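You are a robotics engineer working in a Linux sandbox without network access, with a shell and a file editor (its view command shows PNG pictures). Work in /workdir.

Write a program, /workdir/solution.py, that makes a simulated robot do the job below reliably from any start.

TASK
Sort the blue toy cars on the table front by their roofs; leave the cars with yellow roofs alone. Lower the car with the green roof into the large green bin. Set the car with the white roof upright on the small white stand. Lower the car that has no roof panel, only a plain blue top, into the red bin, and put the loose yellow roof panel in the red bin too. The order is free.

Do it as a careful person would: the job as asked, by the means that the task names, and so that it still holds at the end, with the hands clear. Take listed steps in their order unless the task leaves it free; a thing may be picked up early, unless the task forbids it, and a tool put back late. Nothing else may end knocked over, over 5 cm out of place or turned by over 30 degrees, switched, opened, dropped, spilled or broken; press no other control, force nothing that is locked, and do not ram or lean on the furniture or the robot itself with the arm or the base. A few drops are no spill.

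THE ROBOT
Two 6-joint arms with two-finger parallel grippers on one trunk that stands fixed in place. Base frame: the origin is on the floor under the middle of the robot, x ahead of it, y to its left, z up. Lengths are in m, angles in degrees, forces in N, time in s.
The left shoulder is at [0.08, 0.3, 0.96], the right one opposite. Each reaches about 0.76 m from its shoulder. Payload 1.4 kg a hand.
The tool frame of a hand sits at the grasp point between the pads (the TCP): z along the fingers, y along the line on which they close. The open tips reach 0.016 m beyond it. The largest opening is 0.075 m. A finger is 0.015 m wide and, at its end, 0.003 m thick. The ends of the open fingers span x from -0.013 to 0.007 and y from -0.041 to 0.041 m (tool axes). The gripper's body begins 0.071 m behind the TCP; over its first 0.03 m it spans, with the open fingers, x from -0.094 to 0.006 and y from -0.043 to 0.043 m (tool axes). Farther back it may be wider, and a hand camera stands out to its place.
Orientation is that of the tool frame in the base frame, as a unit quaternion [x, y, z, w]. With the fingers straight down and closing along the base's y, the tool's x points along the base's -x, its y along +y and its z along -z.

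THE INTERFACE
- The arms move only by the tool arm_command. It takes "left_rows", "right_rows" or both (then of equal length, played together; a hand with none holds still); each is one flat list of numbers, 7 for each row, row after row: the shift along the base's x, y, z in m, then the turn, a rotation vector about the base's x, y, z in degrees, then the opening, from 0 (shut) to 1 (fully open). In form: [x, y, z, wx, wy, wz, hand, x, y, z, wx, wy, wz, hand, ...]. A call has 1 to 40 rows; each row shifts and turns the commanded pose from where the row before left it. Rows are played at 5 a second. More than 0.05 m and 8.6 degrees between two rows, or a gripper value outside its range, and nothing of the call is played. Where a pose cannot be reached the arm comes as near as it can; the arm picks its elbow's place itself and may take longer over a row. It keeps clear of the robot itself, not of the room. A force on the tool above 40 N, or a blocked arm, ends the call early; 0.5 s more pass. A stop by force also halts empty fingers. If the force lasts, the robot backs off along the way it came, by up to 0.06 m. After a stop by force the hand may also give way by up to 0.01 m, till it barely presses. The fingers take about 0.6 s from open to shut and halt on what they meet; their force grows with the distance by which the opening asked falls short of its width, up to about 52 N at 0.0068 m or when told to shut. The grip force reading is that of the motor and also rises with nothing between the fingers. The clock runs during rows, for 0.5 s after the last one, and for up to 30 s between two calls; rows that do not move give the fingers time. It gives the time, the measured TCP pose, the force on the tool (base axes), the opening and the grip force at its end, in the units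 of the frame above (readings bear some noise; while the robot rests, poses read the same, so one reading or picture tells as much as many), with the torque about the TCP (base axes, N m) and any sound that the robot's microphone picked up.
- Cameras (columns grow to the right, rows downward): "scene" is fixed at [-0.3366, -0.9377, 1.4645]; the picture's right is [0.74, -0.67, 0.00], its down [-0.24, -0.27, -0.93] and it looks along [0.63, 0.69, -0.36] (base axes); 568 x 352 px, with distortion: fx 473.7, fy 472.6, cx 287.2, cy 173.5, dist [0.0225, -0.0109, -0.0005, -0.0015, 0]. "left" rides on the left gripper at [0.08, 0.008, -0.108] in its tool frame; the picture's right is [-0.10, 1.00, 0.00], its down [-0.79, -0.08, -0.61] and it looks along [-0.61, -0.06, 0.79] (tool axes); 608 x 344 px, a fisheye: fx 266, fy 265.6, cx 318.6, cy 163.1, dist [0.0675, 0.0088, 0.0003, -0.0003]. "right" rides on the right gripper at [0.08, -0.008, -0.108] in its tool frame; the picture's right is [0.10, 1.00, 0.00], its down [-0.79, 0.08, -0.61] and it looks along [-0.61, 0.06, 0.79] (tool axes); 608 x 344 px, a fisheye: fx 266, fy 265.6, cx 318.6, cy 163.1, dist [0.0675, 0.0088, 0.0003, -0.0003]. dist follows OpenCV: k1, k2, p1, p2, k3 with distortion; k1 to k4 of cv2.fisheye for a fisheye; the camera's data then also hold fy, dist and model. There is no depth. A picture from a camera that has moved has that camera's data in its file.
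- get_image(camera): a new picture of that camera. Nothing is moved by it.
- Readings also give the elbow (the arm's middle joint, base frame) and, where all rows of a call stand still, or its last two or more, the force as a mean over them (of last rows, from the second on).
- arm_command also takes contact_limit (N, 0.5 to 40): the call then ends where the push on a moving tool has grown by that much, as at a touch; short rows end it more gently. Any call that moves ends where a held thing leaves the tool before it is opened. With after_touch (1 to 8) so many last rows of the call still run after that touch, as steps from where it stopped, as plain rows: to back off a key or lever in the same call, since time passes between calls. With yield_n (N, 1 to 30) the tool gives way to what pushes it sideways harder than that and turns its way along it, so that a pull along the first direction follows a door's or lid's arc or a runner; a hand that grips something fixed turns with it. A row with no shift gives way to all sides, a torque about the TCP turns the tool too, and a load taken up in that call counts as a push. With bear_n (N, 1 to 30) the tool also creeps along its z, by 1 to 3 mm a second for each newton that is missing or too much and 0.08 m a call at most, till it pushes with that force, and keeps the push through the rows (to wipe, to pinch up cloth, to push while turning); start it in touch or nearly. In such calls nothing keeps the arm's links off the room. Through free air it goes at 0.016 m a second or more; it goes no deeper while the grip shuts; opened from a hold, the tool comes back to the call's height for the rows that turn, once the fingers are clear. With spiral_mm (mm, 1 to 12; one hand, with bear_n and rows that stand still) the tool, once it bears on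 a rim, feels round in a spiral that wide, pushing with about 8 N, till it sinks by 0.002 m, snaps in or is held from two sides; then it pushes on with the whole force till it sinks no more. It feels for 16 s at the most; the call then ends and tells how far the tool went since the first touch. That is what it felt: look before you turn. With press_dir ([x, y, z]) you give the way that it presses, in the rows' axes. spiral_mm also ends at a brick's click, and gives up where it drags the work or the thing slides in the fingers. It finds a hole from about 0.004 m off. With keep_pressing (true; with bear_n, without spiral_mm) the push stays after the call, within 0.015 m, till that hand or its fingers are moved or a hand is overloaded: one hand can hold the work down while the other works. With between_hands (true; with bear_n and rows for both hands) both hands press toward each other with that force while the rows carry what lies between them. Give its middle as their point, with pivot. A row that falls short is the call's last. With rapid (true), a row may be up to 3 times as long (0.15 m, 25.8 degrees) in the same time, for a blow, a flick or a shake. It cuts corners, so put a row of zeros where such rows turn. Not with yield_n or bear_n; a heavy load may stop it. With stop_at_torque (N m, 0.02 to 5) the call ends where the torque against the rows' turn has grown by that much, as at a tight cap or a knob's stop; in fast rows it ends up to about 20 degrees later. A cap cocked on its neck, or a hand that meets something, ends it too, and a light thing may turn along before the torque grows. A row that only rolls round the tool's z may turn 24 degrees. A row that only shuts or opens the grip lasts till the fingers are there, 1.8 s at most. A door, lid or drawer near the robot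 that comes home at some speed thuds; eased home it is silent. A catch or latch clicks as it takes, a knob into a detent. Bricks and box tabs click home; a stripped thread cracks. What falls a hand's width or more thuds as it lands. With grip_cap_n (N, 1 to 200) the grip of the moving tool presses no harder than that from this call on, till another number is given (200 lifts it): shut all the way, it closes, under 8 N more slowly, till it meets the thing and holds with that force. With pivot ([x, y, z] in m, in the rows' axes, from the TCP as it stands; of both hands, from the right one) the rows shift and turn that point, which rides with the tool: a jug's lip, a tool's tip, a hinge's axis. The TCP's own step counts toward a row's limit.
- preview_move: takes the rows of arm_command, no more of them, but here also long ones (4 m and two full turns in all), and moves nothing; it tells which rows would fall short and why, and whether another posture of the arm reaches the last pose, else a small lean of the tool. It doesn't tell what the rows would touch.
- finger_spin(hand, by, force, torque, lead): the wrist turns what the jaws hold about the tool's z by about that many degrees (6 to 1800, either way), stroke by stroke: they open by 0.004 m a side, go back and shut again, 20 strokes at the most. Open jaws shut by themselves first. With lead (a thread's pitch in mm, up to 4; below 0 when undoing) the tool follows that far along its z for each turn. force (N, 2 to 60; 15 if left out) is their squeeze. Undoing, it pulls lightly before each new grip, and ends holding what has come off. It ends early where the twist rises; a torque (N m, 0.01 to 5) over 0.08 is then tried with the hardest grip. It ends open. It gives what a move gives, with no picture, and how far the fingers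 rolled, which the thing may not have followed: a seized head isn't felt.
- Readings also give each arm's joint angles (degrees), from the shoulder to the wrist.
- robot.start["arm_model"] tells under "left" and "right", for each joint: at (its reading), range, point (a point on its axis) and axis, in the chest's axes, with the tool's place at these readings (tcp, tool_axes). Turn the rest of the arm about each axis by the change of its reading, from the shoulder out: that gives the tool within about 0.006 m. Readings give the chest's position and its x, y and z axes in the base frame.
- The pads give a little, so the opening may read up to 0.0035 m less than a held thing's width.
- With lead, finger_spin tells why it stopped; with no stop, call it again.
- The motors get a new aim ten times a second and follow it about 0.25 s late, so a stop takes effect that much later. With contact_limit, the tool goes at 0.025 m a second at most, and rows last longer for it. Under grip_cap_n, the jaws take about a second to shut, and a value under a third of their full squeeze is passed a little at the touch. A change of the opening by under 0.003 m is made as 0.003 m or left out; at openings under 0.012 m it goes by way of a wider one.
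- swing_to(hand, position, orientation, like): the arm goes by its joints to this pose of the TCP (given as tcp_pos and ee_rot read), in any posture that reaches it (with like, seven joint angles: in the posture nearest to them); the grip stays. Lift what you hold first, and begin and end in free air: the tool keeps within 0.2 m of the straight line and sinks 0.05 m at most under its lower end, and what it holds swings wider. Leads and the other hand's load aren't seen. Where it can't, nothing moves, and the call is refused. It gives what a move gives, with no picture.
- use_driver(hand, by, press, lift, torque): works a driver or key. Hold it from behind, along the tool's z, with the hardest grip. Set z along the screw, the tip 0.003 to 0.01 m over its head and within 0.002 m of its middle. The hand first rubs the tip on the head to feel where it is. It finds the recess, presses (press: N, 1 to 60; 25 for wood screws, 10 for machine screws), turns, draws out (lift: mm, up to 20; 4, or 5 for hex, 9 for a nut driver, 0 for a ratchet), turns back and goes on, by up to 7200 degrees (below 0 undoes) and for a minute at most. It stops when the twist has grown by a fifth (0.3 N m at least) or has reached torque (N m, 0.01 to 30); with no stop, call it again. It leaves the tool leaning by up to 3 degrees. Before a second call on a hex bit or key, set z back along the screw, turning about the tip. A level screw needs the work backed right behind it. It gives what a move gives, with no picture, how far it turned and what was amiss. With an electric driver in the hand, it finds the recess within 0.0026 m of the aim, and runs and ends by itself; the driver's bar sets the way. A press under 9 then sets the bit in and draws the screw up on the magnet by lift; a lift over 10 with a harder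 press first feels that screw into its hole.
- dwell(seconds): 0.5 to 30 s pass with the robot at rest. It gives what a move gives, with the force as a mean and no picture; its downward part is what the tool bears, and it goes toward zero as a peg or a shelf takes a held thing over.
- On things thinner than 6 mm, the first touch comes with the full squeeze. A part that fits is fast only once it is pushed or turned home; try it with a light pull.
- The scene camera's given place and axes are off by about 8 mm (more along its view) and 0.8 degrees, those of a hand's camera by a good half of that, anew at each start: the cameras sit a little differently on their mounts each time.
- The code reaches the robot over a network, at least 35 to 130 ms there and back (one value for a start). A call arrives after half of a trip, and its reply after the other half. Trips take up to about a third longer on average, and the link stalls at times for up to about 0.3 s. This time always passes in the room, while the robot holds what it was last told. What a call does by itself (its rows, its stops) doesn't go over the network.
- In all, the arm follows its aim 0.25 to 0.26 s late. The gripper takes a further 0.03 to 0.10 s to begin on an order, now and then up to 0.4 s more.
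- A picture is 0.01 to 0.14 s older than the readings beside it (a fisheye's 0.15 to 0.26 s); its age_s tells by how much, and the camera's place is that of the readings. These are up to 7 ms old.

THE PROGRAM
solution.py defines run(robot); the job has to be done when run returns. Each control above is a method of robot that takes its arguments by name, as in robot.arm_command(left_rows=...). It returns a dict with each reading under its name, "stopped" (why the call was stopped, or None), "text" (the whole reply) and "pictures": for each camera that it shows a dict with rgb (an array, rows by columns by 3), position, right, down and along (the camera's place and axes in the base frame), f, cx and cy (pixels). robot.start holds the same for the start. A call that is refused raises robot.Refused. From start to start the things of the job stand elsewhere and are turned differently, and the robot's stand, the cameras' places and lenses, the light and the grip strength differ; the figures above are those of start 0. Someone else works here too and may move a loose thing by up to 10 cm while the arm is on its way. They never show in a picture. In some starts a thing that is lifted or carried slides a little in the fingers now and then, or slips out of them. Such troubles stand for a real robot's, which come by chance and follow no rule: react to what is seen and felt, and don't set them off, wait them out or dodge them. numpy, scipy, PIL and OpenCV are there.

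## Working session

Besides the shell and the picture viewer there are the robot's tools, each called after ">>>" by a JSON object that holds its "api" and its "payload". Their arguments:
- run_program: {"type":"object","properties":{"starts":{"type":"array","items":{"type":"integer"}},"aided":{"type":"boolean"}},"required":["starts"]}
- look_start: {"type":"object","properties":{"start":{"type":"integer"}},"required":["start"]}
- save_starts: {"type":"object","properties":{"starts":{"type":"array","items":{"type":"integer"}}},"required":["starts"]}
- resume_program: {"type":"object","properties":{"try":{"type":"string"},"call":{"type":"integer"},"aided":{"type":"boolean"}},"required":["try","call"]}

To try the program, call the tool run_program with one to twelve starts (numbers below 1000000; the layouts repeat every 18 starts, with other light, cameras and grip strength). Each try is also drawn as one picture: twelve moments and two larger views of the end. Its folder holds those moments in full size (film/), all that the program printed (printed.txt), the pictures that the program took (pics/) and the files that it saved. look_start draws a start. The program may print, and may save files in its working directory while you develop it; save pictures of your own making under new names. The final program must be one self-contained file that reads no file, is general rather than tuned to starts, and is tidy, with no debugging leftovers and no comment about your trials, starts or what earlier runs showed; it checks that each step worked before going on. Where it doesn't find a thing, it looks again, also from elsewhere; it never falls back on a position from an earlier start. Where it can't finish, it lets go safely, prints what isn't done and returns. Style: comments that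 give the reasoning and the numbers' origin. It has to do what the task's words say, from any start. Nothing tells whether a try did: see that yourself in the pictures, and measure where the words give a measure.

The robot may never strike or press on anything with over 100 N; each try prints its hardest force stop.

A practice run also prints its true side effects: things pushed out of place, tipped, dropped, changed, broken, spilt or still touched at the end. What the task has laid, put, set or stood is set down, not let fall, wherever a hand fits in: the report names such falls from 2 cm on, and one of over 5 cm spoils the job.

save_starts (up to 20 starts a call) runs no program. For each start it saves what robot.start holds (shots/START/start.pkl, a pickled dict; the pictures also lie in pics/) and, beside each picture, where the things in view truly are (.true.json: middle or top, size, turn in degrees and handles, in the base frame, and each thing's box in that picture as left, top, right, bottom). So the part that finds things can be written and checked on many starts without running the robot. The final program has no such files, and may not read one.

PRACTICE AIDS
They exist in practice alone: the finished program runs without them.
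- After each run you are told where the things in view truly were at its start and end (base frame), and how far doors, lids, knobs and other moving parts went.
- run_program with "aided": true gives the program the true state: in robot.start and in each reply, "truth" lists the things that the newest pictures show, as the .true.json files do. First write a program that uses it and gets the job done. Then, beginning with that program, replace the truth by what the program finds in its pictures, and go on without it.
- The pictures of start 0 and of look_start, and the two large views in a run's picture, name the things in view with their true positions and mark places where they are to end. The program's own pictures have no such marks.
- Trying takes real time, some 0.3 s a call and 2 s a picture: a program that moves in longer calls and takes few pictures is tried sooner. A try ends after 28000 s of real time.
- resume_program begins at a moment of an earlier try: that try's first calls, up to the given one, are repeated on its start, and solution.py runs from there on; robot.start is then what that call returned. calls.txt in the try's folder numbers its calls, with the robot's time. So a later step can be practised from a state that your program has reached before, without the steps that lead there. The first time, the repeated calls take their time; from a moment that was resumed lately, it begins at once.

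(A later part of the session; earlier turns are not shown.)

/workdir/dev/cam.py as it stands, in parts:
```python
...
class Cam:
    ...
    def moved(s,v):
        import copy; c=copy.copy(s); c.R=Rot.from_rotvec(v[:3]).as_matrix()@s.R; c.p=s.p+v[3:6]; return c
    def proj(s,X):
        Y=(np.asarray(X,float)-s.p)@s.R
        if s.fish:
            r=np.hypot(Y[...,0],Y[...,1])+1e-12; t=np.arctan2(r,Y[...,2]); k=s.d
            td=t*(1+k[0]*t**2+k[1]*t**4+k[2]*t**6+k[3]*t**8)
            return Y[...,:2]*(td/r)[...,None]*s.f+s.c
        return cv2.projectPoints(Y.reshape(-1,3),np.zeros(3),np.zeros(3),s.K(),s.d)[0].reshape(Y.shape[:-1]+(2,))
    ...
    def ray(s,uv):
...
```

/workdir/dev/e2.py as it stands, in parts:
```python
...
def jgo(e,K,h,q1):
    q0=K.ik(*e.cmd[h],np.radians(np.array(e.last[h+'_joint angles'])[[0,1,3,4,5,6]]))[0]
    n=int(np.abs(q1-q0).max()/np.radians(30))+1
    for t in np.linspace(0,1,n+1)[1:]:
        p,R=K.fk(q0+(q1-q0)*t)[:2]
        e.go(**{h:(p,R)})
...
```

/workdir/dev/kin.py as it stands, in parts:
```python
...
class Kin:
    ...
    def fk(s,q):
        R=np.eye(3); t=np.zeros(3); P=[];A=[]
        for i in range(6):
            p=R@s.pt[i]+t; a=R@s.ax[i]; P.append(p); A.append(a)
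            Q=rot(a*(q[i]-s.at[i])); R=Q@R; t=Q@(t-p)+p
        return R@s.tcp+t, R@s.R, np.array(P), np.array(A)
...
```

>>> {"api": "run_program", "payload": {"starts": [3], "aided": true}}

```text
start 3: the program ran to its end; ended at 215 s after 180 calls; force stops 0; side effects: none; picture: runs/005_start3/film.png
truly, at the start (base frame, m): toy car middle [0.475, -0.095, 0.885], turned -90.0 degrees; good parts bin middle [0.505, -0.25, 0.912], turned -90.0 degrees; toy car middle [0.475, -0.42, 0.885], turned -90.0 degrees; car stand top [0.687, 0.042, 0.888], turned -35.0 degrees; toy car middle [0.47, 0.161, 0.885], turned -43.0 degrees; reject bin middle [0.512, 0.415, 0.912], turned -150.0 degrees; car roof middle [0.488, 0.06, 0.853], turned -90.0 degrees; front right wheel middle [0.41, 0.151, 0.867], turned to 0.3 degrees (shut 0.0, open 360.0); rear right wheel middle [0.478, 0.223, 0.867], turned to 0.3 degrees (shut 0.0, open 360.0); front left wheel middle [0.426, -0.457, 0.867], turned to 0.0 degrees (shut 0.0, open 360.0); car roof middle [0.492, -0.42, 0.911], turned -90.0 degrees; front left wheel middle [0.463, 0.1, 0.867], turned to 0.3 degrees (shut 0.0, open 360.0); rear left wheel middle [0.532, 0.173, 0.867], turned to 0.3 degrees (shut 0.0, open 360.0); rear left wheel middle [0.526, -0.457, 0.867], turned to 0.0 degrees (shut 0.0, open 360.0); front left wheel middle [0.473, 0.575, 0.878], turned to 0.1 degrees (shut 0.0, open 360.0); car roof middle [0.532, 0.611, 0.933], turned -90.0 degrees
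truly, at the end (base frame, m): toy car middle [0.475, -0.095, 0.885], turned -90.0 degrees; good parts bin middle [0.534, -0.26, 0.912], turned -90.0 degrees; toy car middle [0.475, -0.42, 0.885], turned -90.0 degrees; car stand top [0.687, 0.042, 0.888], turned -35.0 degrees; toy car middle [0.47, 0.161, 0.885], turned -43.0 degrees; reject bin middle [0.512, 0.415, 0.912], turned -150.0 degrees; car roof middle [0.488, 0.06, 0.853], turned -90.0 degrees; front left wheel middle [0.463, 0.1, 0.867], turned to 0.3 degrees (shut 0.0, open 360.0); roof screw middle [0.486, 0.178, 0.912], turned -43.0 degrees; rear right wheel middle [0.478, 0.223, 0.867], turned to 0.3 degrees (shut 0.0, open 360.0); front left wheel middle [0.426, -0.132, 0.867], turned to 0.0 degrees (shut 0.0, open 360.0); car roof middle [0.492, -0.095, 0.911], turned -90.0 degrees; rear left wheel middle [0.532, 0.173, 0.867], turned to 0.3 degrees (shut 0.0, open 360.0); rear left wheel middle [0.526, -0.132, 0.867], turned to 0.0 degrees (shut 0.0, open 360.0); car roof middle [0.492, -0.42, 0.911], turned -90.0 degrees; front left wheel middle [0.426, -0.457, 0.867], turned to 0.0 degrees (shut 0.0, open 360.0)
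truly, parts that move: front right wheel turns from 0 (shut) to 360 (open) degrees: 0.3 at the start, 0 to 0.3 on the way, 0.3 at the end; rear right wheel turns from 0 (shut) to 360 (open) degrees: 0.3 at the start, 0 to 0.3 on the way, 0.3 at the end; front left wheel turns from 0 (shut) to 360 (open) degrees: 0 at the start, 0 to 0 on the way, 0 at the end; front left wheel turns from 0 (shut) to 360 (open) degrees: 0.3 at the start, 0.3 to 0.3 on the way, 0.3 at the end; rear left wheel turns from 0 (shut) to 360 (open) degrees: 0.3 at the start, 0.3 to 0.3 on the way, 0.3 at the end; rear left wheel turns from 0 (shut) to 360 (open) degrees: 0 at the start, 0 to 0 on the way, 0 at the end; front left wheel turns from 0 (shut) to 360 (open) degrees: 0.1 at the start, 0.1 to 0.1 on the way, 0.1 at the end; front right wheel turns from 0 (shut) to 360 (open) degrees: 0.3 at the start, 0.3 to 0.3 on the way, 0.3 at the end
732   1.1935 -1.8157] [0.2479 0.0267 0.5701] F [-2.1, -1.0, -2.7] w 0.075 None []
left t 179.9 p [0.4438 0.3967 1.0734] err [ 0.0301  0.1635 -0.615 ] [ 0.1155 -0.1167  0.2336] F [-0.7, -1.1, 0.4] w 0.075 None []
left t 181.5 p [0.4939 0.4279 1.0627] err [-0.8003  0.0656 -0.362 ] [ 0.4959 -0.2377  0.2129] F [-3.2, -2.0, -2.3] w 0.075 None []
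left t 183.2 p [0.4891 0.4096 1.0256] err [ 0.8803 -0.3865 -3.8611] [-0.561  0.65  -0.185] F [3.7, 0.6, 2.2] w 0.075 None []
left t 184.7 p [0.4761 0.3979 1.0367] err [-1.3489  0.2316 -0.9276] [-0.1924 -0.2481  0.0705] F [-5.1, 0.7, -3.4] w 0.075 None []
left t 186.1 p [0.4668 0.3829 1.0484] err [-0.4489  1.8538 -2.3434] [-0.4277 -0.3293 -0.1119] F [-1.8, 0.3, -1.2] w 0.075 None []
left t 187.6 p [0.464  0.3578 1.0463] err [-0.6385  0.0409 -0.1588] [ 0.6784 -0.189  -0.333 ] F [-4.8, -0.7, -3.4] w 0.075 None []
left t 189.0 p [0.4538 0.331  1.0489] err [-1.0241  0.8474  0.5298] [ 0.4367 -0.3702 -0.3822] F [-5.8, -0.5, -3.4] w 0.075 None []
left t 190.5 p [0.4421 0.3216 1.0514] err [ 0.454   0.7311 -3.4151] [-0.1526  0.7874 -0.3111] F [5.5, -0.9, 3.3] w 0.075 None []
left t 192.1 p [0.4334 0.3138 1.0556] err [ 1.1491  1.396  -3.6492] [-0.1101  0.8663 -0.1898] F [5.3, 1.0, 3.2] w 0.075 None []
left t 193.7 p [0.4272 0.3076 1.06  ] err [ 1.0209  1.0037 -2.882 ] [-0.3273  0.5832 -0.001 ] F [2.4, 0.1, 2.5] w 0.075 None []
left t 195.3 p [0.4637 0.3282 1.0744] err [-3.6855 -1.1494 -2.2031] [ 0.3458  0.1601 -0.2768] F [-4.3, -1.0, -3.0] w 0.075 None []
left t 196.9 p [0.5032 0.3655 1.0941] err [-1.733  -1.4615  0.1973] [ 0.4032  0.0751 -0.2615] F [-4.2, -0.9, -4.0] w 0.075 None []
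left t 198.8 p [0.4362 0.3267 1.0967] err [ 2.3039  1.3347 -1.393 ] [-0.4086  0.3048  0.4223] F [3.5, 2.0, 1.7] w 0.075 None []
left t 200.7 p [0.3632 0.3066 1.0916] err [ 0.5514  2.193  -1.3077] [-0.1992  0.1754  0.3325] F [5.0, 2.5, 5.0] w 0.075 None []
left t 202.5 p [0.3024 0.3005 1.0813] err [2.4017 0.4999 1.2967] [-0.1998 -0.1595  0.3026] F [1.5, 0.5, 2.3] w 0.075 None []
left t 205.2 p [0.2523 0.0531 0.9977] err [ 2.3  3.1 -2.3] [ 0.0263 -0.5287  0.6636] F [-0.9, 2.3, -0.8] w 0.075 None []
right t 205.2 p [ 0.2474 -0.2004  1.0592] err [-2.6 -0.4 -0.8] [ 0.0136  0.2954 -0.3278] F [0.1, -0.4, 3.6] w 0.075 None []
left t 208.7 p [0.2802 0.0699 0.9971] err [ 0.2 -0.1 -2.9] [ 0.5677  0.074  -0.5493] F [2.0, -2.5, 1.5] w 0.075 None []
left t 214.6 p [0.2801 0.0687 0.9982] err [ 0.1 -1.3 -1.8] [0.0417 0.4112 0.3839] F [2.6, -2.8, 2.4] w 0.075 None []
```

```bash
cd /workdir; python3 -c "
import pickle,cv2,numpy as np
L=pickle.load(open('runs/005_start3/log.pkl','rb'))
prev=None
for i,l in enumerate(L):
    b=[t['centre'] for t in l['truth'] if t['name']=='good parts bin']
    if b and b!=prev: print(i,l['cam'],l['tag'],b,l['read']['time'],l['read']['right_tcp_pos']); prev=b
ims=[]
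for i,l in enumerate(L):
    a=cv2.resize(l['pic']['rgb'][...,::-1],None,fx=0.5,fy=0.5,interpolation=cv2.INTER_AREA); cv2.putText(a,str(i),(3,15),0,0.5,(0,0,255),2); ims.append(a)
print(len(L))
while len(ims)%6: ims.append(a*0)
cv2.imwrite('v/a.png',np.vstack([np.hstack(ims[i:i+6]) for i in range(0,len(ims),6)]))
"
```

```text
0 right [0.475, -0.42, 0.89] [[0.505, -0.25, 0.912]] 9.7 [0.4584, -0.4359, 1.0414]
6 right [0.475, -0.42, 0.89] [[0.534, -0.26, 0.912]] 25.0 [0.4871, -0.3543, 1.027]
52
```

View /workdir/v/a.png

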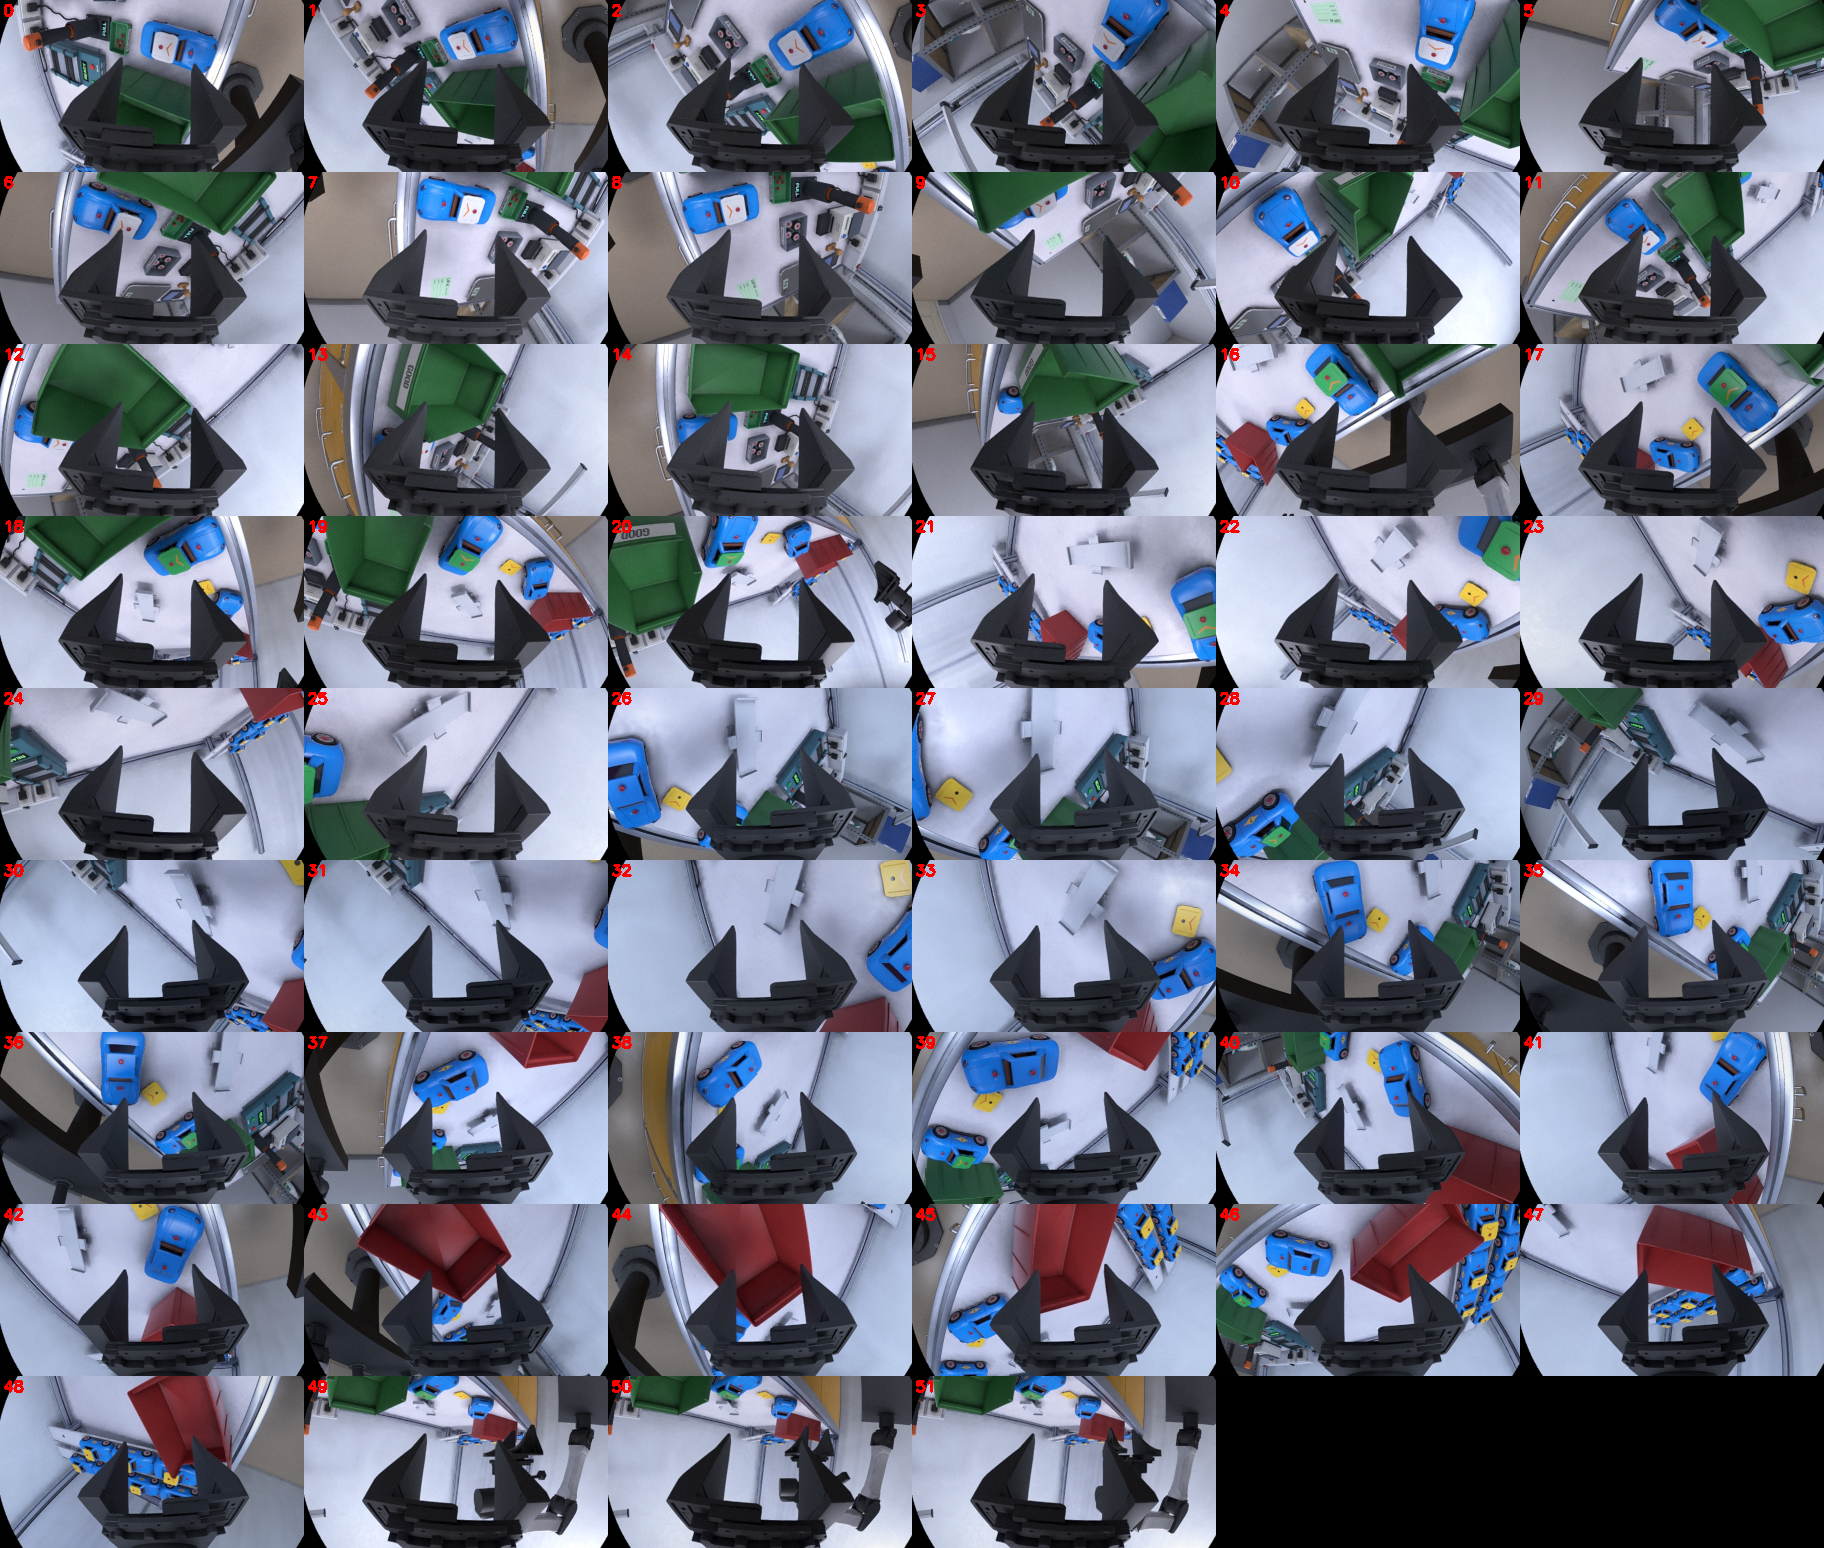

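```bash
cd /workdir; cat > dev/sfm.py <<'E'
import sys,pickle; sys.path.insert(0,'dev')
from cam import *
from scipy.optimize import least_squares
from scipy.sparse import lil_matrix
np.set_printoptions(precision=1,suppress=True,linewidth=170,floatmode='fixed')
L=pickle.load(open('runs/005_start3/log.pkl','rb'))+[l for l in pickle.load(open('runs/004_start3/log.pkl','rb')) if l['cam']!='scene']
cams=[Cam(l['pic']) for l in L]
fm={}
for h in ['left','right']:
    st=np.array([l['pic']['rgb'].max(2) for l in L[:49] if l['cam']==h])
    fm[h]=cv2.dilate((np.percentile(st,85,axis=0)<95).astype(np.uint8),np.ones((9,9)))==0
    cv2.imwrite(f'v/fm_{h}.png',np.percentile(st,85,axis=0).astype(np.uint8))
sift=cv2.SIFT_create(3000,contrastThreshold=0.015)
F=[]
for i,l in enumerate(L):
    rgb=l['pic']['rgb']; m=fm[l['cam']].copy()
    f=rgb.astype(int); m&=cv2.dilate(((f[...,1]>f[...,0]*1.4)&(f[...,1]>f[...,2]*1.25)&(f[...,1]<125)).astype(np.uint8),np.ones((7,7)))==0
    g=cv2.cvtColor(rgb,cv2.COLOR_RGB2GRAY)
    k,d=sift.detectAndCompute(g,m.astype(np.uint8))
    uv=np.array([x.pt for x in k])-0.25; d=np.sqrt(d/d.sum(1,keepdims=True))
    F.append((uv,d,cams[i].ray(uv)))
M=[]
for i in range(len(L)):
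    for j in range(i):
        if np.linalg.norm(cams[i].p-cams[j].p)<0.02: continue
        S=F[i][1]@F[j][1].T; a=S.argmax(1); b=S.argmax(0); s2=np.partition(S,-2,1)[:,-2]; s1=S.max(1)
        ok=(b[a]==np.arange(len(a)))&(np.sqrt(2-2*np.minimum(s1,1))<0.72*np.sqrt(2-2*s2))
        I=np.where(ok)[0]; J=a[I]
        t=cams[j].p-cams[i].p; t/=np.linalg.norm(t)
        ep=np.abs(np.cross(F[i][2][I],F[j][2][J])@t)
        g=ep<0.12
        if g.sum()>=6: M.append((i,j,F[i][0][I[g]],F[j][0][J[g]]))
print(len(M),sum(len(m[2]) for m in M))
# red dots
cars=[(0.475,-0.42,-90),(0.475,-0.095,-90),(0.4695,0.1615,-43.3)]
def carpts(c,zs):
    h=np.radians(c[2]-90); u=np.array([np.cos(h),np.sin(h),0]); v=np.array([-u[1],u[0],0]); o=np.array([c[0],c[1],0])
    P=[(-.024,0,zs[0]),(.033,0,zs[1])]+[(a,b,.867) for a in(.049,-.051) for b in (zs[2],-zs[2])]
    N=[[0,0,1],[0,0,1],v,-v,v,-v]
    return np.array([o+p[0]*u+p[1]*v+[0,0,p[2]] for p in P]),np.array(N)
def dots(rgb):
    f=cv2.GaussianBlur(rgb.astype(np.float32),(0,0),0.7); r=(f[...,0]-f[...,1])/(f[...,0]+f[...,1]+20)
    m=((r>0.17)&(f[...,2]>f[...,1]*0.9)).astype(np.uint8)
    n,lab,st,ce=cv2.connectedComponentsWithStats(m)
    return np.array([ce[k] for k in range(1,n) if 8<st[k,4]<400 and 0.45<st[k,2]/st[k,3]<2.2]).reshape(-1,2)
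D=[dots(l['pic']['rgb']) for l in L]
x=np.zeros((len(L),6)); zs=np.array([0.916,0.897,0.041])
R0=[[(F_ , ) for F_ in ()] for _ in L]
MR=[(i,j,cams[i].ray(a),cams[j].ray(b)) for i,j,a,b in M]
for it,(gate,sc) in enumerate([(17,0.02),(10,0.006),(5,0.003),(3,0.002),(3,0.002)]):
    G=[]
    P=np.vstack([carpts(c,zs)[0] for c in cars]); N=np.vstack([carpts(c,zs)[1] for c in cars])
    for i in range(len(L)):
        c=cams[i].moved(x[i]); uv=c.proj(P); v=c.p-P; dist=np.linalg.norm(v,axis=1); vis=(v*N).sum(1)/dist>0.45
        for k in np.where(vis&(dist<0.42))[0]:
            if len(D[i]):
                e=np.linalg.norm(D[i]-uv[k],axis=1); o=np.argsort(e)
                if e[o[0]]<gate and (len(e)<2 or e[o[1]]>1.5*e[o[0]]): G.append((i,k,cams[i].ray(D[i][o[0]])))
    Gi=np.array([g[0] for g in G]); Gk=np.array([g[1] for g in G]); Gr=np.array([g[2] for g in G])
    Mi=np.concatenate([[m[0]]*len(m[2]) for m in MR]); Mj=np.concatenate([[m[1]]*len(m[2]) for m in MR]); A=np.vstack([m[2] for m in MR]); B=np.vstack([m[3] for m in MR])
    p0=np.array([c.p for c in cams])
    def res(v):
        z=v[-3:]; X=v[:-3].reshape(-1,6); R=Rot.from_rotvec(X[:,:3]).as_matrix(); p=p0+X[:,3:]
        a=np.einsum('nij,nj->ni',R[Mi],A); b=np.einsum('nij,nj->ni',R[Mj],B); t=p[Mj]-p[Mi]
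        ta=np.cross(t,a); tb=np.cross(t,b)
        e=(ta*b).sum(1)/np.sqrt((ta**2).sum(1)+(tb**2).sum(1))
        P=np.vstack([carpts(c,z)[0] for c in cars]); d=P[Gk]-p[Gi]; d/=np.linalg.norm(d,axis=1)[:,None]
        g=(d-np.einsum('nij,nj->ni',R[Gi],Gr)).ravel()
        cau=lambda e,s:np.sign(e)*np.sqrt(np.log1p((e/s)**2))
        return np.r_[cau(e,sc)*0.7,cau(g,sc)*2,(X/[.06,.06,.06,.008,.008,.008]).ravel()*0.002/sc**0.5/0.045,(z-[0.916,0.897,0.041])/0.002]
    n=len(L)*6+3; S=lil_matrix((len(Mi)+3*len(Gi)+n,n),dtype=int)
    for k in range(6):
        S[np.arange(len(Mi)),Mi*6+k]=1; S[np.arange(len(Mi)),Mj*6+k]=1; S[len(Mi)+np.arange(3*len(Gi)),np.repeat(Gi,3)*6+k]=1
    S[len(Mi):len(Mi)+3*len(Gi),-3:]=1; S[len(Mi)+3*len(Gi)+np.arange(n),np.arange(n)]=1
    o=least_squares(res,np.r_[x.ravel(),zs],jac_sparsity=S,x_scale=np.r_[np.tile([.01]*3+[.003]*3,len(L)),[.001]*3],max_nfev=40)
    x=o.x[:-3].reshape(-1,6); zs=o.x[-3:]
    print(it,len(G),o.cost,np.median(np.abs(o.fun[:len(Mi)])),np.median(np.abs(o.fun[len(Mi):len(Mi)+3*len(Gi)])),zs*1000,flush=True)
pickle.dump((L,x),open('dev/sfm.pkl','wb'))
for i,l in enumerate(L):
    h=l['cam']; d=l['read']; Rt=Rot.from_quat(d[h+'_ee_rot']).as_matrix(); p=np.array(d[h+'_tcp_pos']); c=cams[i]
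    dt=c.p+x[i,3:]+Rot.from_rotvec(x[i,:3]).apply(p-c.p)-p
    print(i,h[0],(Gi==i).sum(),((Mi==i)|(Mj==i)).sum(),'rot tool',np.degrees(x[i,:3])@Rt,'base',np.degrees(x[i,:3]),'tcp base',dt*1000,'q',np.round(np.array(d[h+'_joint angles'])[[0,1,3,4,5,6]]).astype(int))
E
time python3 dev/sfm.py
```

```text
666 12286
0 93 950.6267871667403 0.06997265076250199 0.10707578504052681 [915.9 897.5  42.3]
1 115 2272.8911415241046 0.14847865776678765 0.12672425340183577 [915.5 896.6  42.9]
2 115 3473.316766581345 0.2634403708852237 0.19092836081032205 [915.5 896.7  42.8]
3 115 4399.545276561426 0.3765112005889853 0.24032775341335597 [915.5 896.7  42.8]
4 115 4399.545266495934 0.37648518658862234 0.24046824324497612 [915.5 896.7  42.8]
0 r 2 296 rot tool [ 0.8  0.6 -0.6] base [-0.8 -0.8  0.4] tcp base [-4.4  7.7  0.6] q [ -13   11   84   64   90 -106]
1 r 2 463 rot tool [ 1.1  0.0 -0.7] base [-0.8 -0.9  0.4] tcp base [-0.5  6.6  3.1] q [-17   3  94  56  85 -75]
2 r 2 619 rot tool [ 1.5 -0.5  0.0] base [-0.8 -1.4  0.2] tcp base [2.3 5.6 1.9] q [ -6  19  78  59 107 -52]
3 r 2 758 rot tool [ 1.4 -1.2  0.1] base [-1.1 -1.4  0.5] tcp base [4.2 3.5 3.8] q [  4  14  93  44 132 -21]
4 r 2 727 rot tool [ 0.9 -1.7 -0.1] base [-1.3 -1.4  0.5] tcp base [6.6 0.8 3.4] q [-13  18  76  61 115  -9]
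5 r 2 510 rot tool [-0.3 -2.5  0.1] base [-2.0 -1.6 -0.0] tcp base [ 3.7 -7.4  6.6] q [ -3   0  97  61 115  50]
6 r 2 568 rot tool [-0.2 -2.4 -0.7] base [-2.2 -1.2 -0.0] tcp base [ 3.6 -7.0  2.2] q [-14  25  65  71  85  53]
7 r 2 782 rot tool [-0.5 -2.2 -0.8] base [-2.3 -0.8  0.1] tcp base [  1.2 -10.3  -1.7] q [-26  16  74  73  80  57]
8 r 2 685 rot tool [-0.8 -2.1 -0.5] base [-2.2 -0.5 -0.6] tcp base [ -1.9 -12.4  -0.7] q [-25  19  68  68  76  77]
9 r 1 356 rot tool [-1.4 -1.8  0.2] base [-1.9 -1.0 -0.7] tcp base [-4.6 -7.9  8.6] q [  1   4 101  44 126 100]
10 r 2 600 rot tool [ 1.0 -0.7 -1.5] base [-1.7 -1.0  0.1] tcp base [ 3.4 -2.0  0.2] q [-34  12  89  72  36 -15]
11 r 2 538 rot tool [ 0.7 -2.3 -1.0] base [-2.0 -1.6 -0.3] tcp base [ 4.6 -7.6 -0.7] q [-24  13  74  81  63  16]
12 r 2 321 rot tool [ 0.0 -2.8 -0.6] base [-2.0 -1.8 -0.9] tcp base [ 6.8 -4.8  4.2] q [ 3 17 80 52 79 54]
13 r 2 252 rot tool [-0.5 -2.4 -0.8] base [-1.7 -1.3 -1.4] tcp base [ 3.9 -7.7  2.9] q [-14 -18 132  18  62  65]
14 r 0 404 rot tool [-0.5 -2.4 -0.6] base [-2.1 -0.9 -1.1] tcp base [  2.9 -10.2   2.7] q [-13   3  87  57  66  73]
15 r 1 322 rot tool [-1.2 -2.6  0.0] base [-1.7 -2.2 -0.5] tcp base [ 1.9 -5.5  9.5] q [ 26  -6 108  50 123  83]
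16 r 3 182 rot tool [ 0.4  1.7 -0.7] base [-0.8 -1.5  0.5] tcp base [-7.8  4.2  1.2] q [  24   20   71   84   87 -113]
17 r 3 334 rot tool [ 1.2  1.0 -1.0] base [-0.7 -1.7  0.4] tcp base [-7.1  8.0 -0.1] q [ 36  22  76  51 101 -85]
18 r 2 388 rot tool [ 2.2 -1.1 -0.9] base [-0.8 -2.5  0.4] tcp base [ 2.1 10.7  2.0] q [ 22  33  48  82  88 -27]
19 r 2 485 rot tool [ 1.9 -1.9 -1.1] base [-1.2 -2.6  0.3] tcp base [4.8 7.4 2.2] q [21 26 57 80 84 -2]
20 r 2 436 rot tool [ 1.5 -1.5 -1.5] base [-1.0 -2.3 -0.6] tcp base [3.4 3.2 4.6] q [  8  -5 108  42  51   0]
21 r 4 143 rot tool [ 0.6  1.2 -0.8] base [-0.8 -1.3 -0.4] tcp base [-8.2  7.3  0.4] q [ 27  39  56  36  82 -93]
22 r 3 320 rot tool [ 1.2  0.1 -1.1] base [-0.7 -1.5  0.1] tcp base [-5.4 12.0  4.3] q [ 26  30  74  25  86 -56]
23 r 2 411 rot tool [ 1.8 -0.5 -0.7] base [-0.6 -1.8 -0.1] tcp base [-3.4  9.7  5.7] q [ 37  30  75  22 113 -39]
24 r 0 620 rot tool [ 1.1 -2.3 -1.2] base [-1.1 -2.5 -0.8] tcp base [3.6 4.8 5.9] q [26 49 36 48 80 25]
25 r 0 113 rot tool [-2.0 -2.7 -1.0] base [-0.8 -3.2 -1.1] tcp base [ 3.0 -2.8 -4.0] q [24 46 50 35 85 78]
26 l 3 323 rot tool [ 3.8  0.9 -3.6] base [-0.1  4.2  3.3] tcp base [-4.6  9.5 -9.4] q [ 23  37  58  37  89 -95]
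27 l 2 423 rot tool [ 3.3  1.3 -2.6] base [-0.0  3.3  2.9] tcp base [-2.4  7.4 -7.8] q [ 31  43  56  32 101 -87]
28 l 3 351 rot tool [ 2.4  2.5 -2.5] base [-0.5  3.4  2.5] tcp base [ -4.1   3.6 -10.6] q [ 29  40  66  17 102 -60]
29 l 0 574 rot tool [-3.8  4.0 -5.2] base [1.5 6.6 3.4] tcp base [ -4.5   8.1 -22.9] q [20 52 30 53 69 24]
30 l 0 417 rot tool [-3.6  0.7 -2.9] base [-0.3  3.8  2.8] tcp base [ 1.4 10.1 -9.7] q [28 28 83 11 95 58]
31 l 0 358 rot tool [-3.7  0.6 -3.4] base [-0.2  4.0  3.1] tcp base [-0.3  6.4 -5.7] q [23 34 63 31 88 60]
32 l 1 46 rot tool [-1.2 -0.4 -3.1] base [-1.0  2.3  2.2] tcp base [-6.2  9.6 -9.3] q [11 41 56 40 72 86]
33 l 3 104 rot tool [-3.7 -3.3 -2.7] base [1.5 4.1 3.6] tcp base [ -1.9   7.3 -14.0] q [ 22  49  33  58  92 106]
34 l 3 593 rot tool [ 3.4  0.0 -3.9] base [0.4 3.4 3.9] tcp base [-3.2 12.1 -3.4] q [  27    2  103   42   90 -110]
35 l 3 593 rot tool [ 3.3  0.2 -3.4] base [0.5 3.0 3.7] tcp base [-3.1  9.9 -1.9] q [  27   -6  110   46   93 -107]
36 l 4 337 rot tool [ 3.5  1.1 -3.6] base [1.8 2.7 3.9] tcp base [-3.0 10.0  1.7] q [ 28  35  47  82  92 -95]
37 l 4 172 rot tool [ 1.3  3.0 -3.2] base [0.5 3.0 3.4] tcp base [-5.0  4.7  1.8] q [ 19   2  96  54  92 -43]
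38 l 2 136 rot tool [-0.5  2.0 -1.3] base [ 0.3 -0.2  2.4] tcp base [-0.5  6.2  0.4] q [ 48   6  99  51 137 -26]
39 l 5 360 rot tool [-0.7  2.6 -2.1] base [0.5 1.1 3.2] tcp base [-3.5  1.8  3.0] q [ 25  24  70  61 116 -14]
40 l 3 601 rot tool [-2.4  1.5 -5.6] base [0.2 5.5 3.0] tcp base [0.5 4.1 2.3] q [-4 11 93 58 49 25]
41 l 2 73 rot tool [-2.9 -1.0 -4.3] base [-1.0  4.1  3.1] tcp base [ 0.8  6.9 -6.9] q [  3  -7 113  28  69  82]
42 l 2 116 rot tool [-3.1 -1.7 -3.5] base [1.8 2.3 4.0] tcp base [0.9 8.2 0.9] q [19 23 69 74 92 84]
43 l 0 104 rot tool [ 3.2 -0.5 -4.7] base [-2.0  3.8  3.6] tcp base [-6.9 -2.3 -1.9] q [ -17   16   74   66   74 -113]
44 l 0 56 rot tool [ 3.2  2.0 -4.1] base [-1.2  3.0  4.5] tcp base [-6.5 -4.1 -1.1] q [ -8   8  96  43  91 -88]
45 l 4 291 rot tool [ 1.3  2.6 -2.7] base [-0.8  1.5  3.6] tcp base [-4.9 -1.1  2.0] q [  2  12  85  54 113 -48]
46 l 4 717 rot tool [-0.3  2.9 -3.3] base [0.1 2.4 3.7] tcp base [-3.8 -2.4  5.4] q [ -1  25  57  81  95 -16]
47 l 0 166 rot tool [-1.0  0.6 -2.3] base [-0.8  0.6  2.4] tcp base [-3.2 19.3 -8.7] q [  0   6  82  66 104  45]
48 l 0 133 rot tool [-4.2  1.1 -5.2] base [-3.9  3.5  4.2] tcp base [-7.5 -2.1 17.9] q [-14  16  66  67  89  81]
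49 r 0 243 rot tool [ 2.3 -0.9 -1.2] base [-0.8 -2.3 -1.1] tcp base [-1.2  2.8  7.2] q [  7 -46 127  53  57 -27]
50 r 0 251 rot tool [ 1.8 -1.0 -1.4] base [-0.6 -2.3 -0.7] tcp base [-1.3  3.4  6.9] q [  8 -46 127  53  57 -27]
51 r 0 227 rot tool [ 1.8 -1.1 -1.3] base [-0.6 -2.3 -0.7] tcp base [-0.9  3.2  6.5] q [  8 -46 127  53  57 -27]
52 l 2 457 rot tool [-1.1  2.9 -3.8] base [-0.9  2.9  3.9] tcp base [-4.9  1.9  2.5] q [  0 -20 100  71  90   0]
53 r 1 975 rot tool [ 1.2 -2.1 -0.5] base [-1.3 -2.1 -0.2] tcp base [ 5.1 -0.3  5.1] q [  0 -20 101  70  90   0]
54 l 4 407 rot tool [-1.5  2.9 -3.9] base [0.6 2.9 4.1] tcp base [-4.6  6.4  1.8] q [ 19 -11  94  68  88  -4]
55 r 1 509 rot tool [ 1.3 -1.4 -0.7] base [-1.5 -1.4  0.3] tcp base [ 5.6 -0.5  1.9] q [-25  -2  94  70  82 -24]
56 l 2 223 rot tool [ 1.7  2.6 -3.3] base [0.3 2.8 3.6] tcp base [-6.8  3.2 -0.1] q [ 18  19  68  62  92 -57]
57 r 2 632 rot tool [ 1.4 -1.4 -0.4] base [-1.4 -1.4 -0.3] tcp base [ 4.9 -0.4  4.3] q [-19  12  93  47  81 -17]
58 l 1 514 rot tool [-1.5  3.2 -3.6] base [-0.0  3.4  3.7] tcp base [-4.2  7.7 -2.5] q [20 46 40 53 90  0]
59 r 2 867 rot tool [-0.8 -2.0 -0.6] base [-2.2 -0.6 -0.1] tcp base [-0.7 -9.3  1.2] q [-23  18  81  60  87  72]
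60 l 1 298 rot tool [-1.4  3.5 -3.6] base [-0.4  3.9  3.4] tcp base [-2.6  8.7 -5.8] q [22 45 58 27 90  0]
61 r 2 292 rot tool [ 1.0  0.1 -0.4] base [-0.5 -0.8  0.4] tcp base [-1.3  6.1  1.2] q [-16  30  76  65  90 -85]
real	0m37.656s
user	0m57.865s
sys	0m0.451s
```

```bash
cd /workdir; cat > dev/fiterr.py <<'E'
import sys,pickle; sys.path.insert(0,'dev')
from cam import *; from kin import *
from scipy.optimize import least_squares
np.set_printoptions(precision=1,suppress=True,linewidth=170,floatmode='fixed')
L,x=pickle.load(open('dev/sfm.pkl','rb'))
st=pickle.load(open('shots/3/start.pkl','rb'))
bad={25,29,30,31,32,43,44,47,48,38}
for h in ['right','left']:
  K=Kin(st['arm_model'][h],np.array([0,0,0.96]))
  I=[i for i,l in enumerate(L) if l['cam']==h and i not in bad]
  Q=[np.radians(np.array(L[i]['read'][h+'_joint angles'])[[0,1,3,4,5,6]]) for i in I]
  FK=[K.fk(q) for q in Q]
  def basis(k,mode):
    p,R,P,A=FK[k]; c=np.array(L[I[k]]['pic']['position'])
    J=np.vstack([A.T,np.cross(A,c-P).T])
    B=[]
    if 'j' in mode: B+=[J*0.04]
    if 'm' in mode: B+=[np.block([[R*0.006,np.zeros((3,3))],[np.zeros((3,3)),R*0.003]])]
    if 't' in mode: B+=[np.vstack([R,np.cross(R.T,c-p).T])*0.04]
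    if 'b' in mode: B+=[np.vstack([np.eye(3),np.cross(np.eye(3),c-p).T])*0.04,np.vstack([np.zeros((3,3)),np.eye(3)*0.005])]
    if 'g' in mode:
        ms=[(0.5*(P[1]+P[2]),1.0,2),(0.5*(P[2]+P[3]),1.0,3),(P[4],0.5,4),(p+R@[-0.044,0,-0.13],1.0,6)]
        tau=np.array([sum(np.cross(m[0]-P[j],[0,0,-9.8*m[1]])@A[j] for m in ms if m[2]>j) for j in range(6)])
        B+=[J*tau*0.003]
    return np.hstack(B)
  W=np.r_[[1/0.005]*3,[1/0.0015]*3]
  for mode in ['jm','jmg','tm','bm','btm','btmg','jbtmg']:
    A=np.vstack([basis(k,mode)*W[:,None] for k in range(len(I))]); y=np.concatenate([x[i]*W for i in I])
    th=np.linalg.solve(A.T@A+np.eye(A.shape[1]),A.T@y); r=(y-A@th).reshape(-1,6)/W
    print(h,mode,'rms deg',np.degrees(r[:,:3].std(0))*10/10,'mm',r[:,3:].std(0)*1000,'th',th)
    if mode=='jmg': print('    joint offs',np.degrees(th[:6]*0.04))
E
python3 dev/fiterr.py
```

```text
right jm rms deg [0.4 0.2 0.2] mm [1.2 2.3 2.0] th [ 0.2 -0.5  0.7 -0.7  0.7 -0.1 -0.2 -2.2 -0.2 -2.4  1.1  0.1]
right jmg rms deg [0.3 0.2 0.2] mm [1.2 2.2 1.4] th [ 0.2 -0.9  0.8 -0.7  0.7 -0.1 -0.2 -2.0 -0.2 -2.4  0.9  0.3  0.0  0.6 -0.2  1.1  0.4 -0.0]
    joint offs [ 0.5 -2.0  1.8 -1.6  1.6 -0.1]
right tm rms deg [0.5 0.6 0.4] mm [1.3 2.4 2.6] th [-0.1 -0.6  0.0 -2.6  0.6 -0.4  0.3 -0.4 -0.3]
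right bm rms deg [0.2 0.5 0.4] mm [1.2 1.8 1.7] th [ 0.5 -2.2 -1.9 -2.5  0.4  0.6 -0.4 -0.5 -0.3 -0.5 -0.1  0.2]
right btm rms deg [0.2 0.5 0.4] mm [1.2 1.8 1.7] th [-0.1 -0.6 -0.1 -2.8  0.6  0.3  0.1 -0.2 -0.3 -0.4 -0.5 -0.3 -0.5 -0.1  0.2]
right btmg rms deg [0.2 0.5 0.4] mm [1.1 1.6 1.6] th [-0.1 -0.5 -0.1 -2.7  0.6  0.2  0.1 -0.2 -0.3 -0.4 -0.3 -0.3 -0.9 -0.1 -0.4  0.0  0.1 -0.6 -0.5  0.8  0.0]
right jbtmg rms deg [0.1 0.1 0.2] mm [0.7 1.1 1.2] th [ 0.2  0.0 -0.0 -0.2  0.7  0.1 -0.2 -0.5 -0.1 -2.6  0.7  0.6 -0.0 -0.2 -0.3  0.1 -0.4 -0.2 -0.9 -0.0  0.4  0.0  0.1 -0.2  1.2  0.8 -0.0]
left jm rms deg [0.3 0.3 0.2] mm [1.4 2.6 2.6] th [-0.1  0.8 -1.2  1.8  0.6  1.4  0.1 -1.0 -0.2 -0.5  0.2 -0.7]
left jmg rms deg [0.3 0.3 0.2] mm [1.4 2.6 2.6] th [-0.1  0.8 -1.4  1.7  0.6  1.4  0.1 -0.9 -0.2 -0.6  0.2 -0.6  0.0  0.0  0.4  1.4  0.0 -0.0]
    joint offs [-0.3  1.8 -3.1  3.9  1.4  3.2]
left tm rms deg [1.1 0.9 0.8] mm [2.6 2.6 5.7] th [ 0.0  0.2 -0.2  0.7 -0.5 -0.5  0.1  0.6 -1.5]
left bm rms deg [0.7 0.5 0.2] mm [2.0 1.9 4.7] th [ 0.2 -0.3 -7.4  0.1 -1.9 -2.4  0.7  1.2  0.7  0.3  1.1 -1.5]
left btm rms deg [0.7 0.4 0.2] mm [1.8 1.9 4.7] th [ 0.1 -0.4 -0.1 -0.0 -0.8 -2.4  0.0  0.0 -1.5  0.9  1.1  0.3  0.3  1.1 -1.5]
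left btmg rms deg [0.4 0.3 0.2] mm [2.2 1.9 2.7] th [ 0.1 -0.3 -0.2 -0.3 -0.4 -1.6 -0.0 -0.0 -1.6  0.6  0.1  0.3  1.1  0.8  2.0  0.0  0.3  2.1  1.7  0.0 -0.0]
left jbtmg rms deg [0.3 0.2 0.2] mm [0.9 1.7 1.7] th [ 0.1 -0.2  0.2  1.5  0.6  0.8  0.0 -0.5 -0.1 -0.6 -0.0 -2.1  0.0 -0.1 -0.8  0.1 -0.2 -0.0  2.3 -0.0  0.1  0.0  0.4 -0.4  1.1  0.1 -0.0]
```

```bash
cd /workdir; cat > dev/rect.py <<'E'
import sys,pickle; sys.path.insert(0,'dev')
from cam import *
L,X=pickle.load(open('dev/sfm.pkl','rb'))
cams=[Cam(l['pic']).moved(x) for l,x in zip(L,X)]
def rect(cam,o,a,b,ra,rb,s=3,gain=None):
    A,B=np.meshgrid(np.arange(ra[0],ra[1],1/s),np.arange(rb[1],rb[0],-1/s))
    uv=cam.proj(np.array(o)+A[...,None]*np.array(a)/1000+B[...,None]*np.array(b)/1000).astype(np.float32)
    im=cv2.remap(np.ascontiguousarray(cam.rgb[...,::-1]),uv[...,0],uv[...,1],cv2.INTER_CUBIC)
    if gain: im=np.clip((im.astype(float)-gain[0])*gain[1],0,255).astype(np.uint8)
    for t in range(int(np.ceil(ra[0]/10))*10,ra[1],10):
        for r in range(int(np.ceil(rb[0]/10))*10,rb[1],10):
            cv2.circle(im,(int((t-ra[0])*s),int((rb[1]-r)*s)),2 if t%50==0 and r%50==0 else 1,(0,0,255) if t==0 or r==0 else (0,200,255),-1)
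    return im
def frame(yaw):
    h=np.radians(yaw); return np.array([np.cos(h),np.sin(h),0]),np.array([-np.sin(h),np.cos(h),0])
def grid(ims,n,f='v/a.png'):
    while len(ims)%n: ims.append(ims[0]*0)
    cv2.imwrite(f,np.vstack([np.hstack(ims[i:i+n]) for i in range(0,len(ims),n)]))
E
python3 -c "
import sys; sys.path.insert(0,'dev')
from rect import *
u,v=frame(55)
grid([rect(cams[i],[0.687,0.042,0.888],u,v,(-110,110),(-65,65),4,(70,1.6)) for i in [21,22,26,28,33,58]],2)
"
```

```text
(no output)
```

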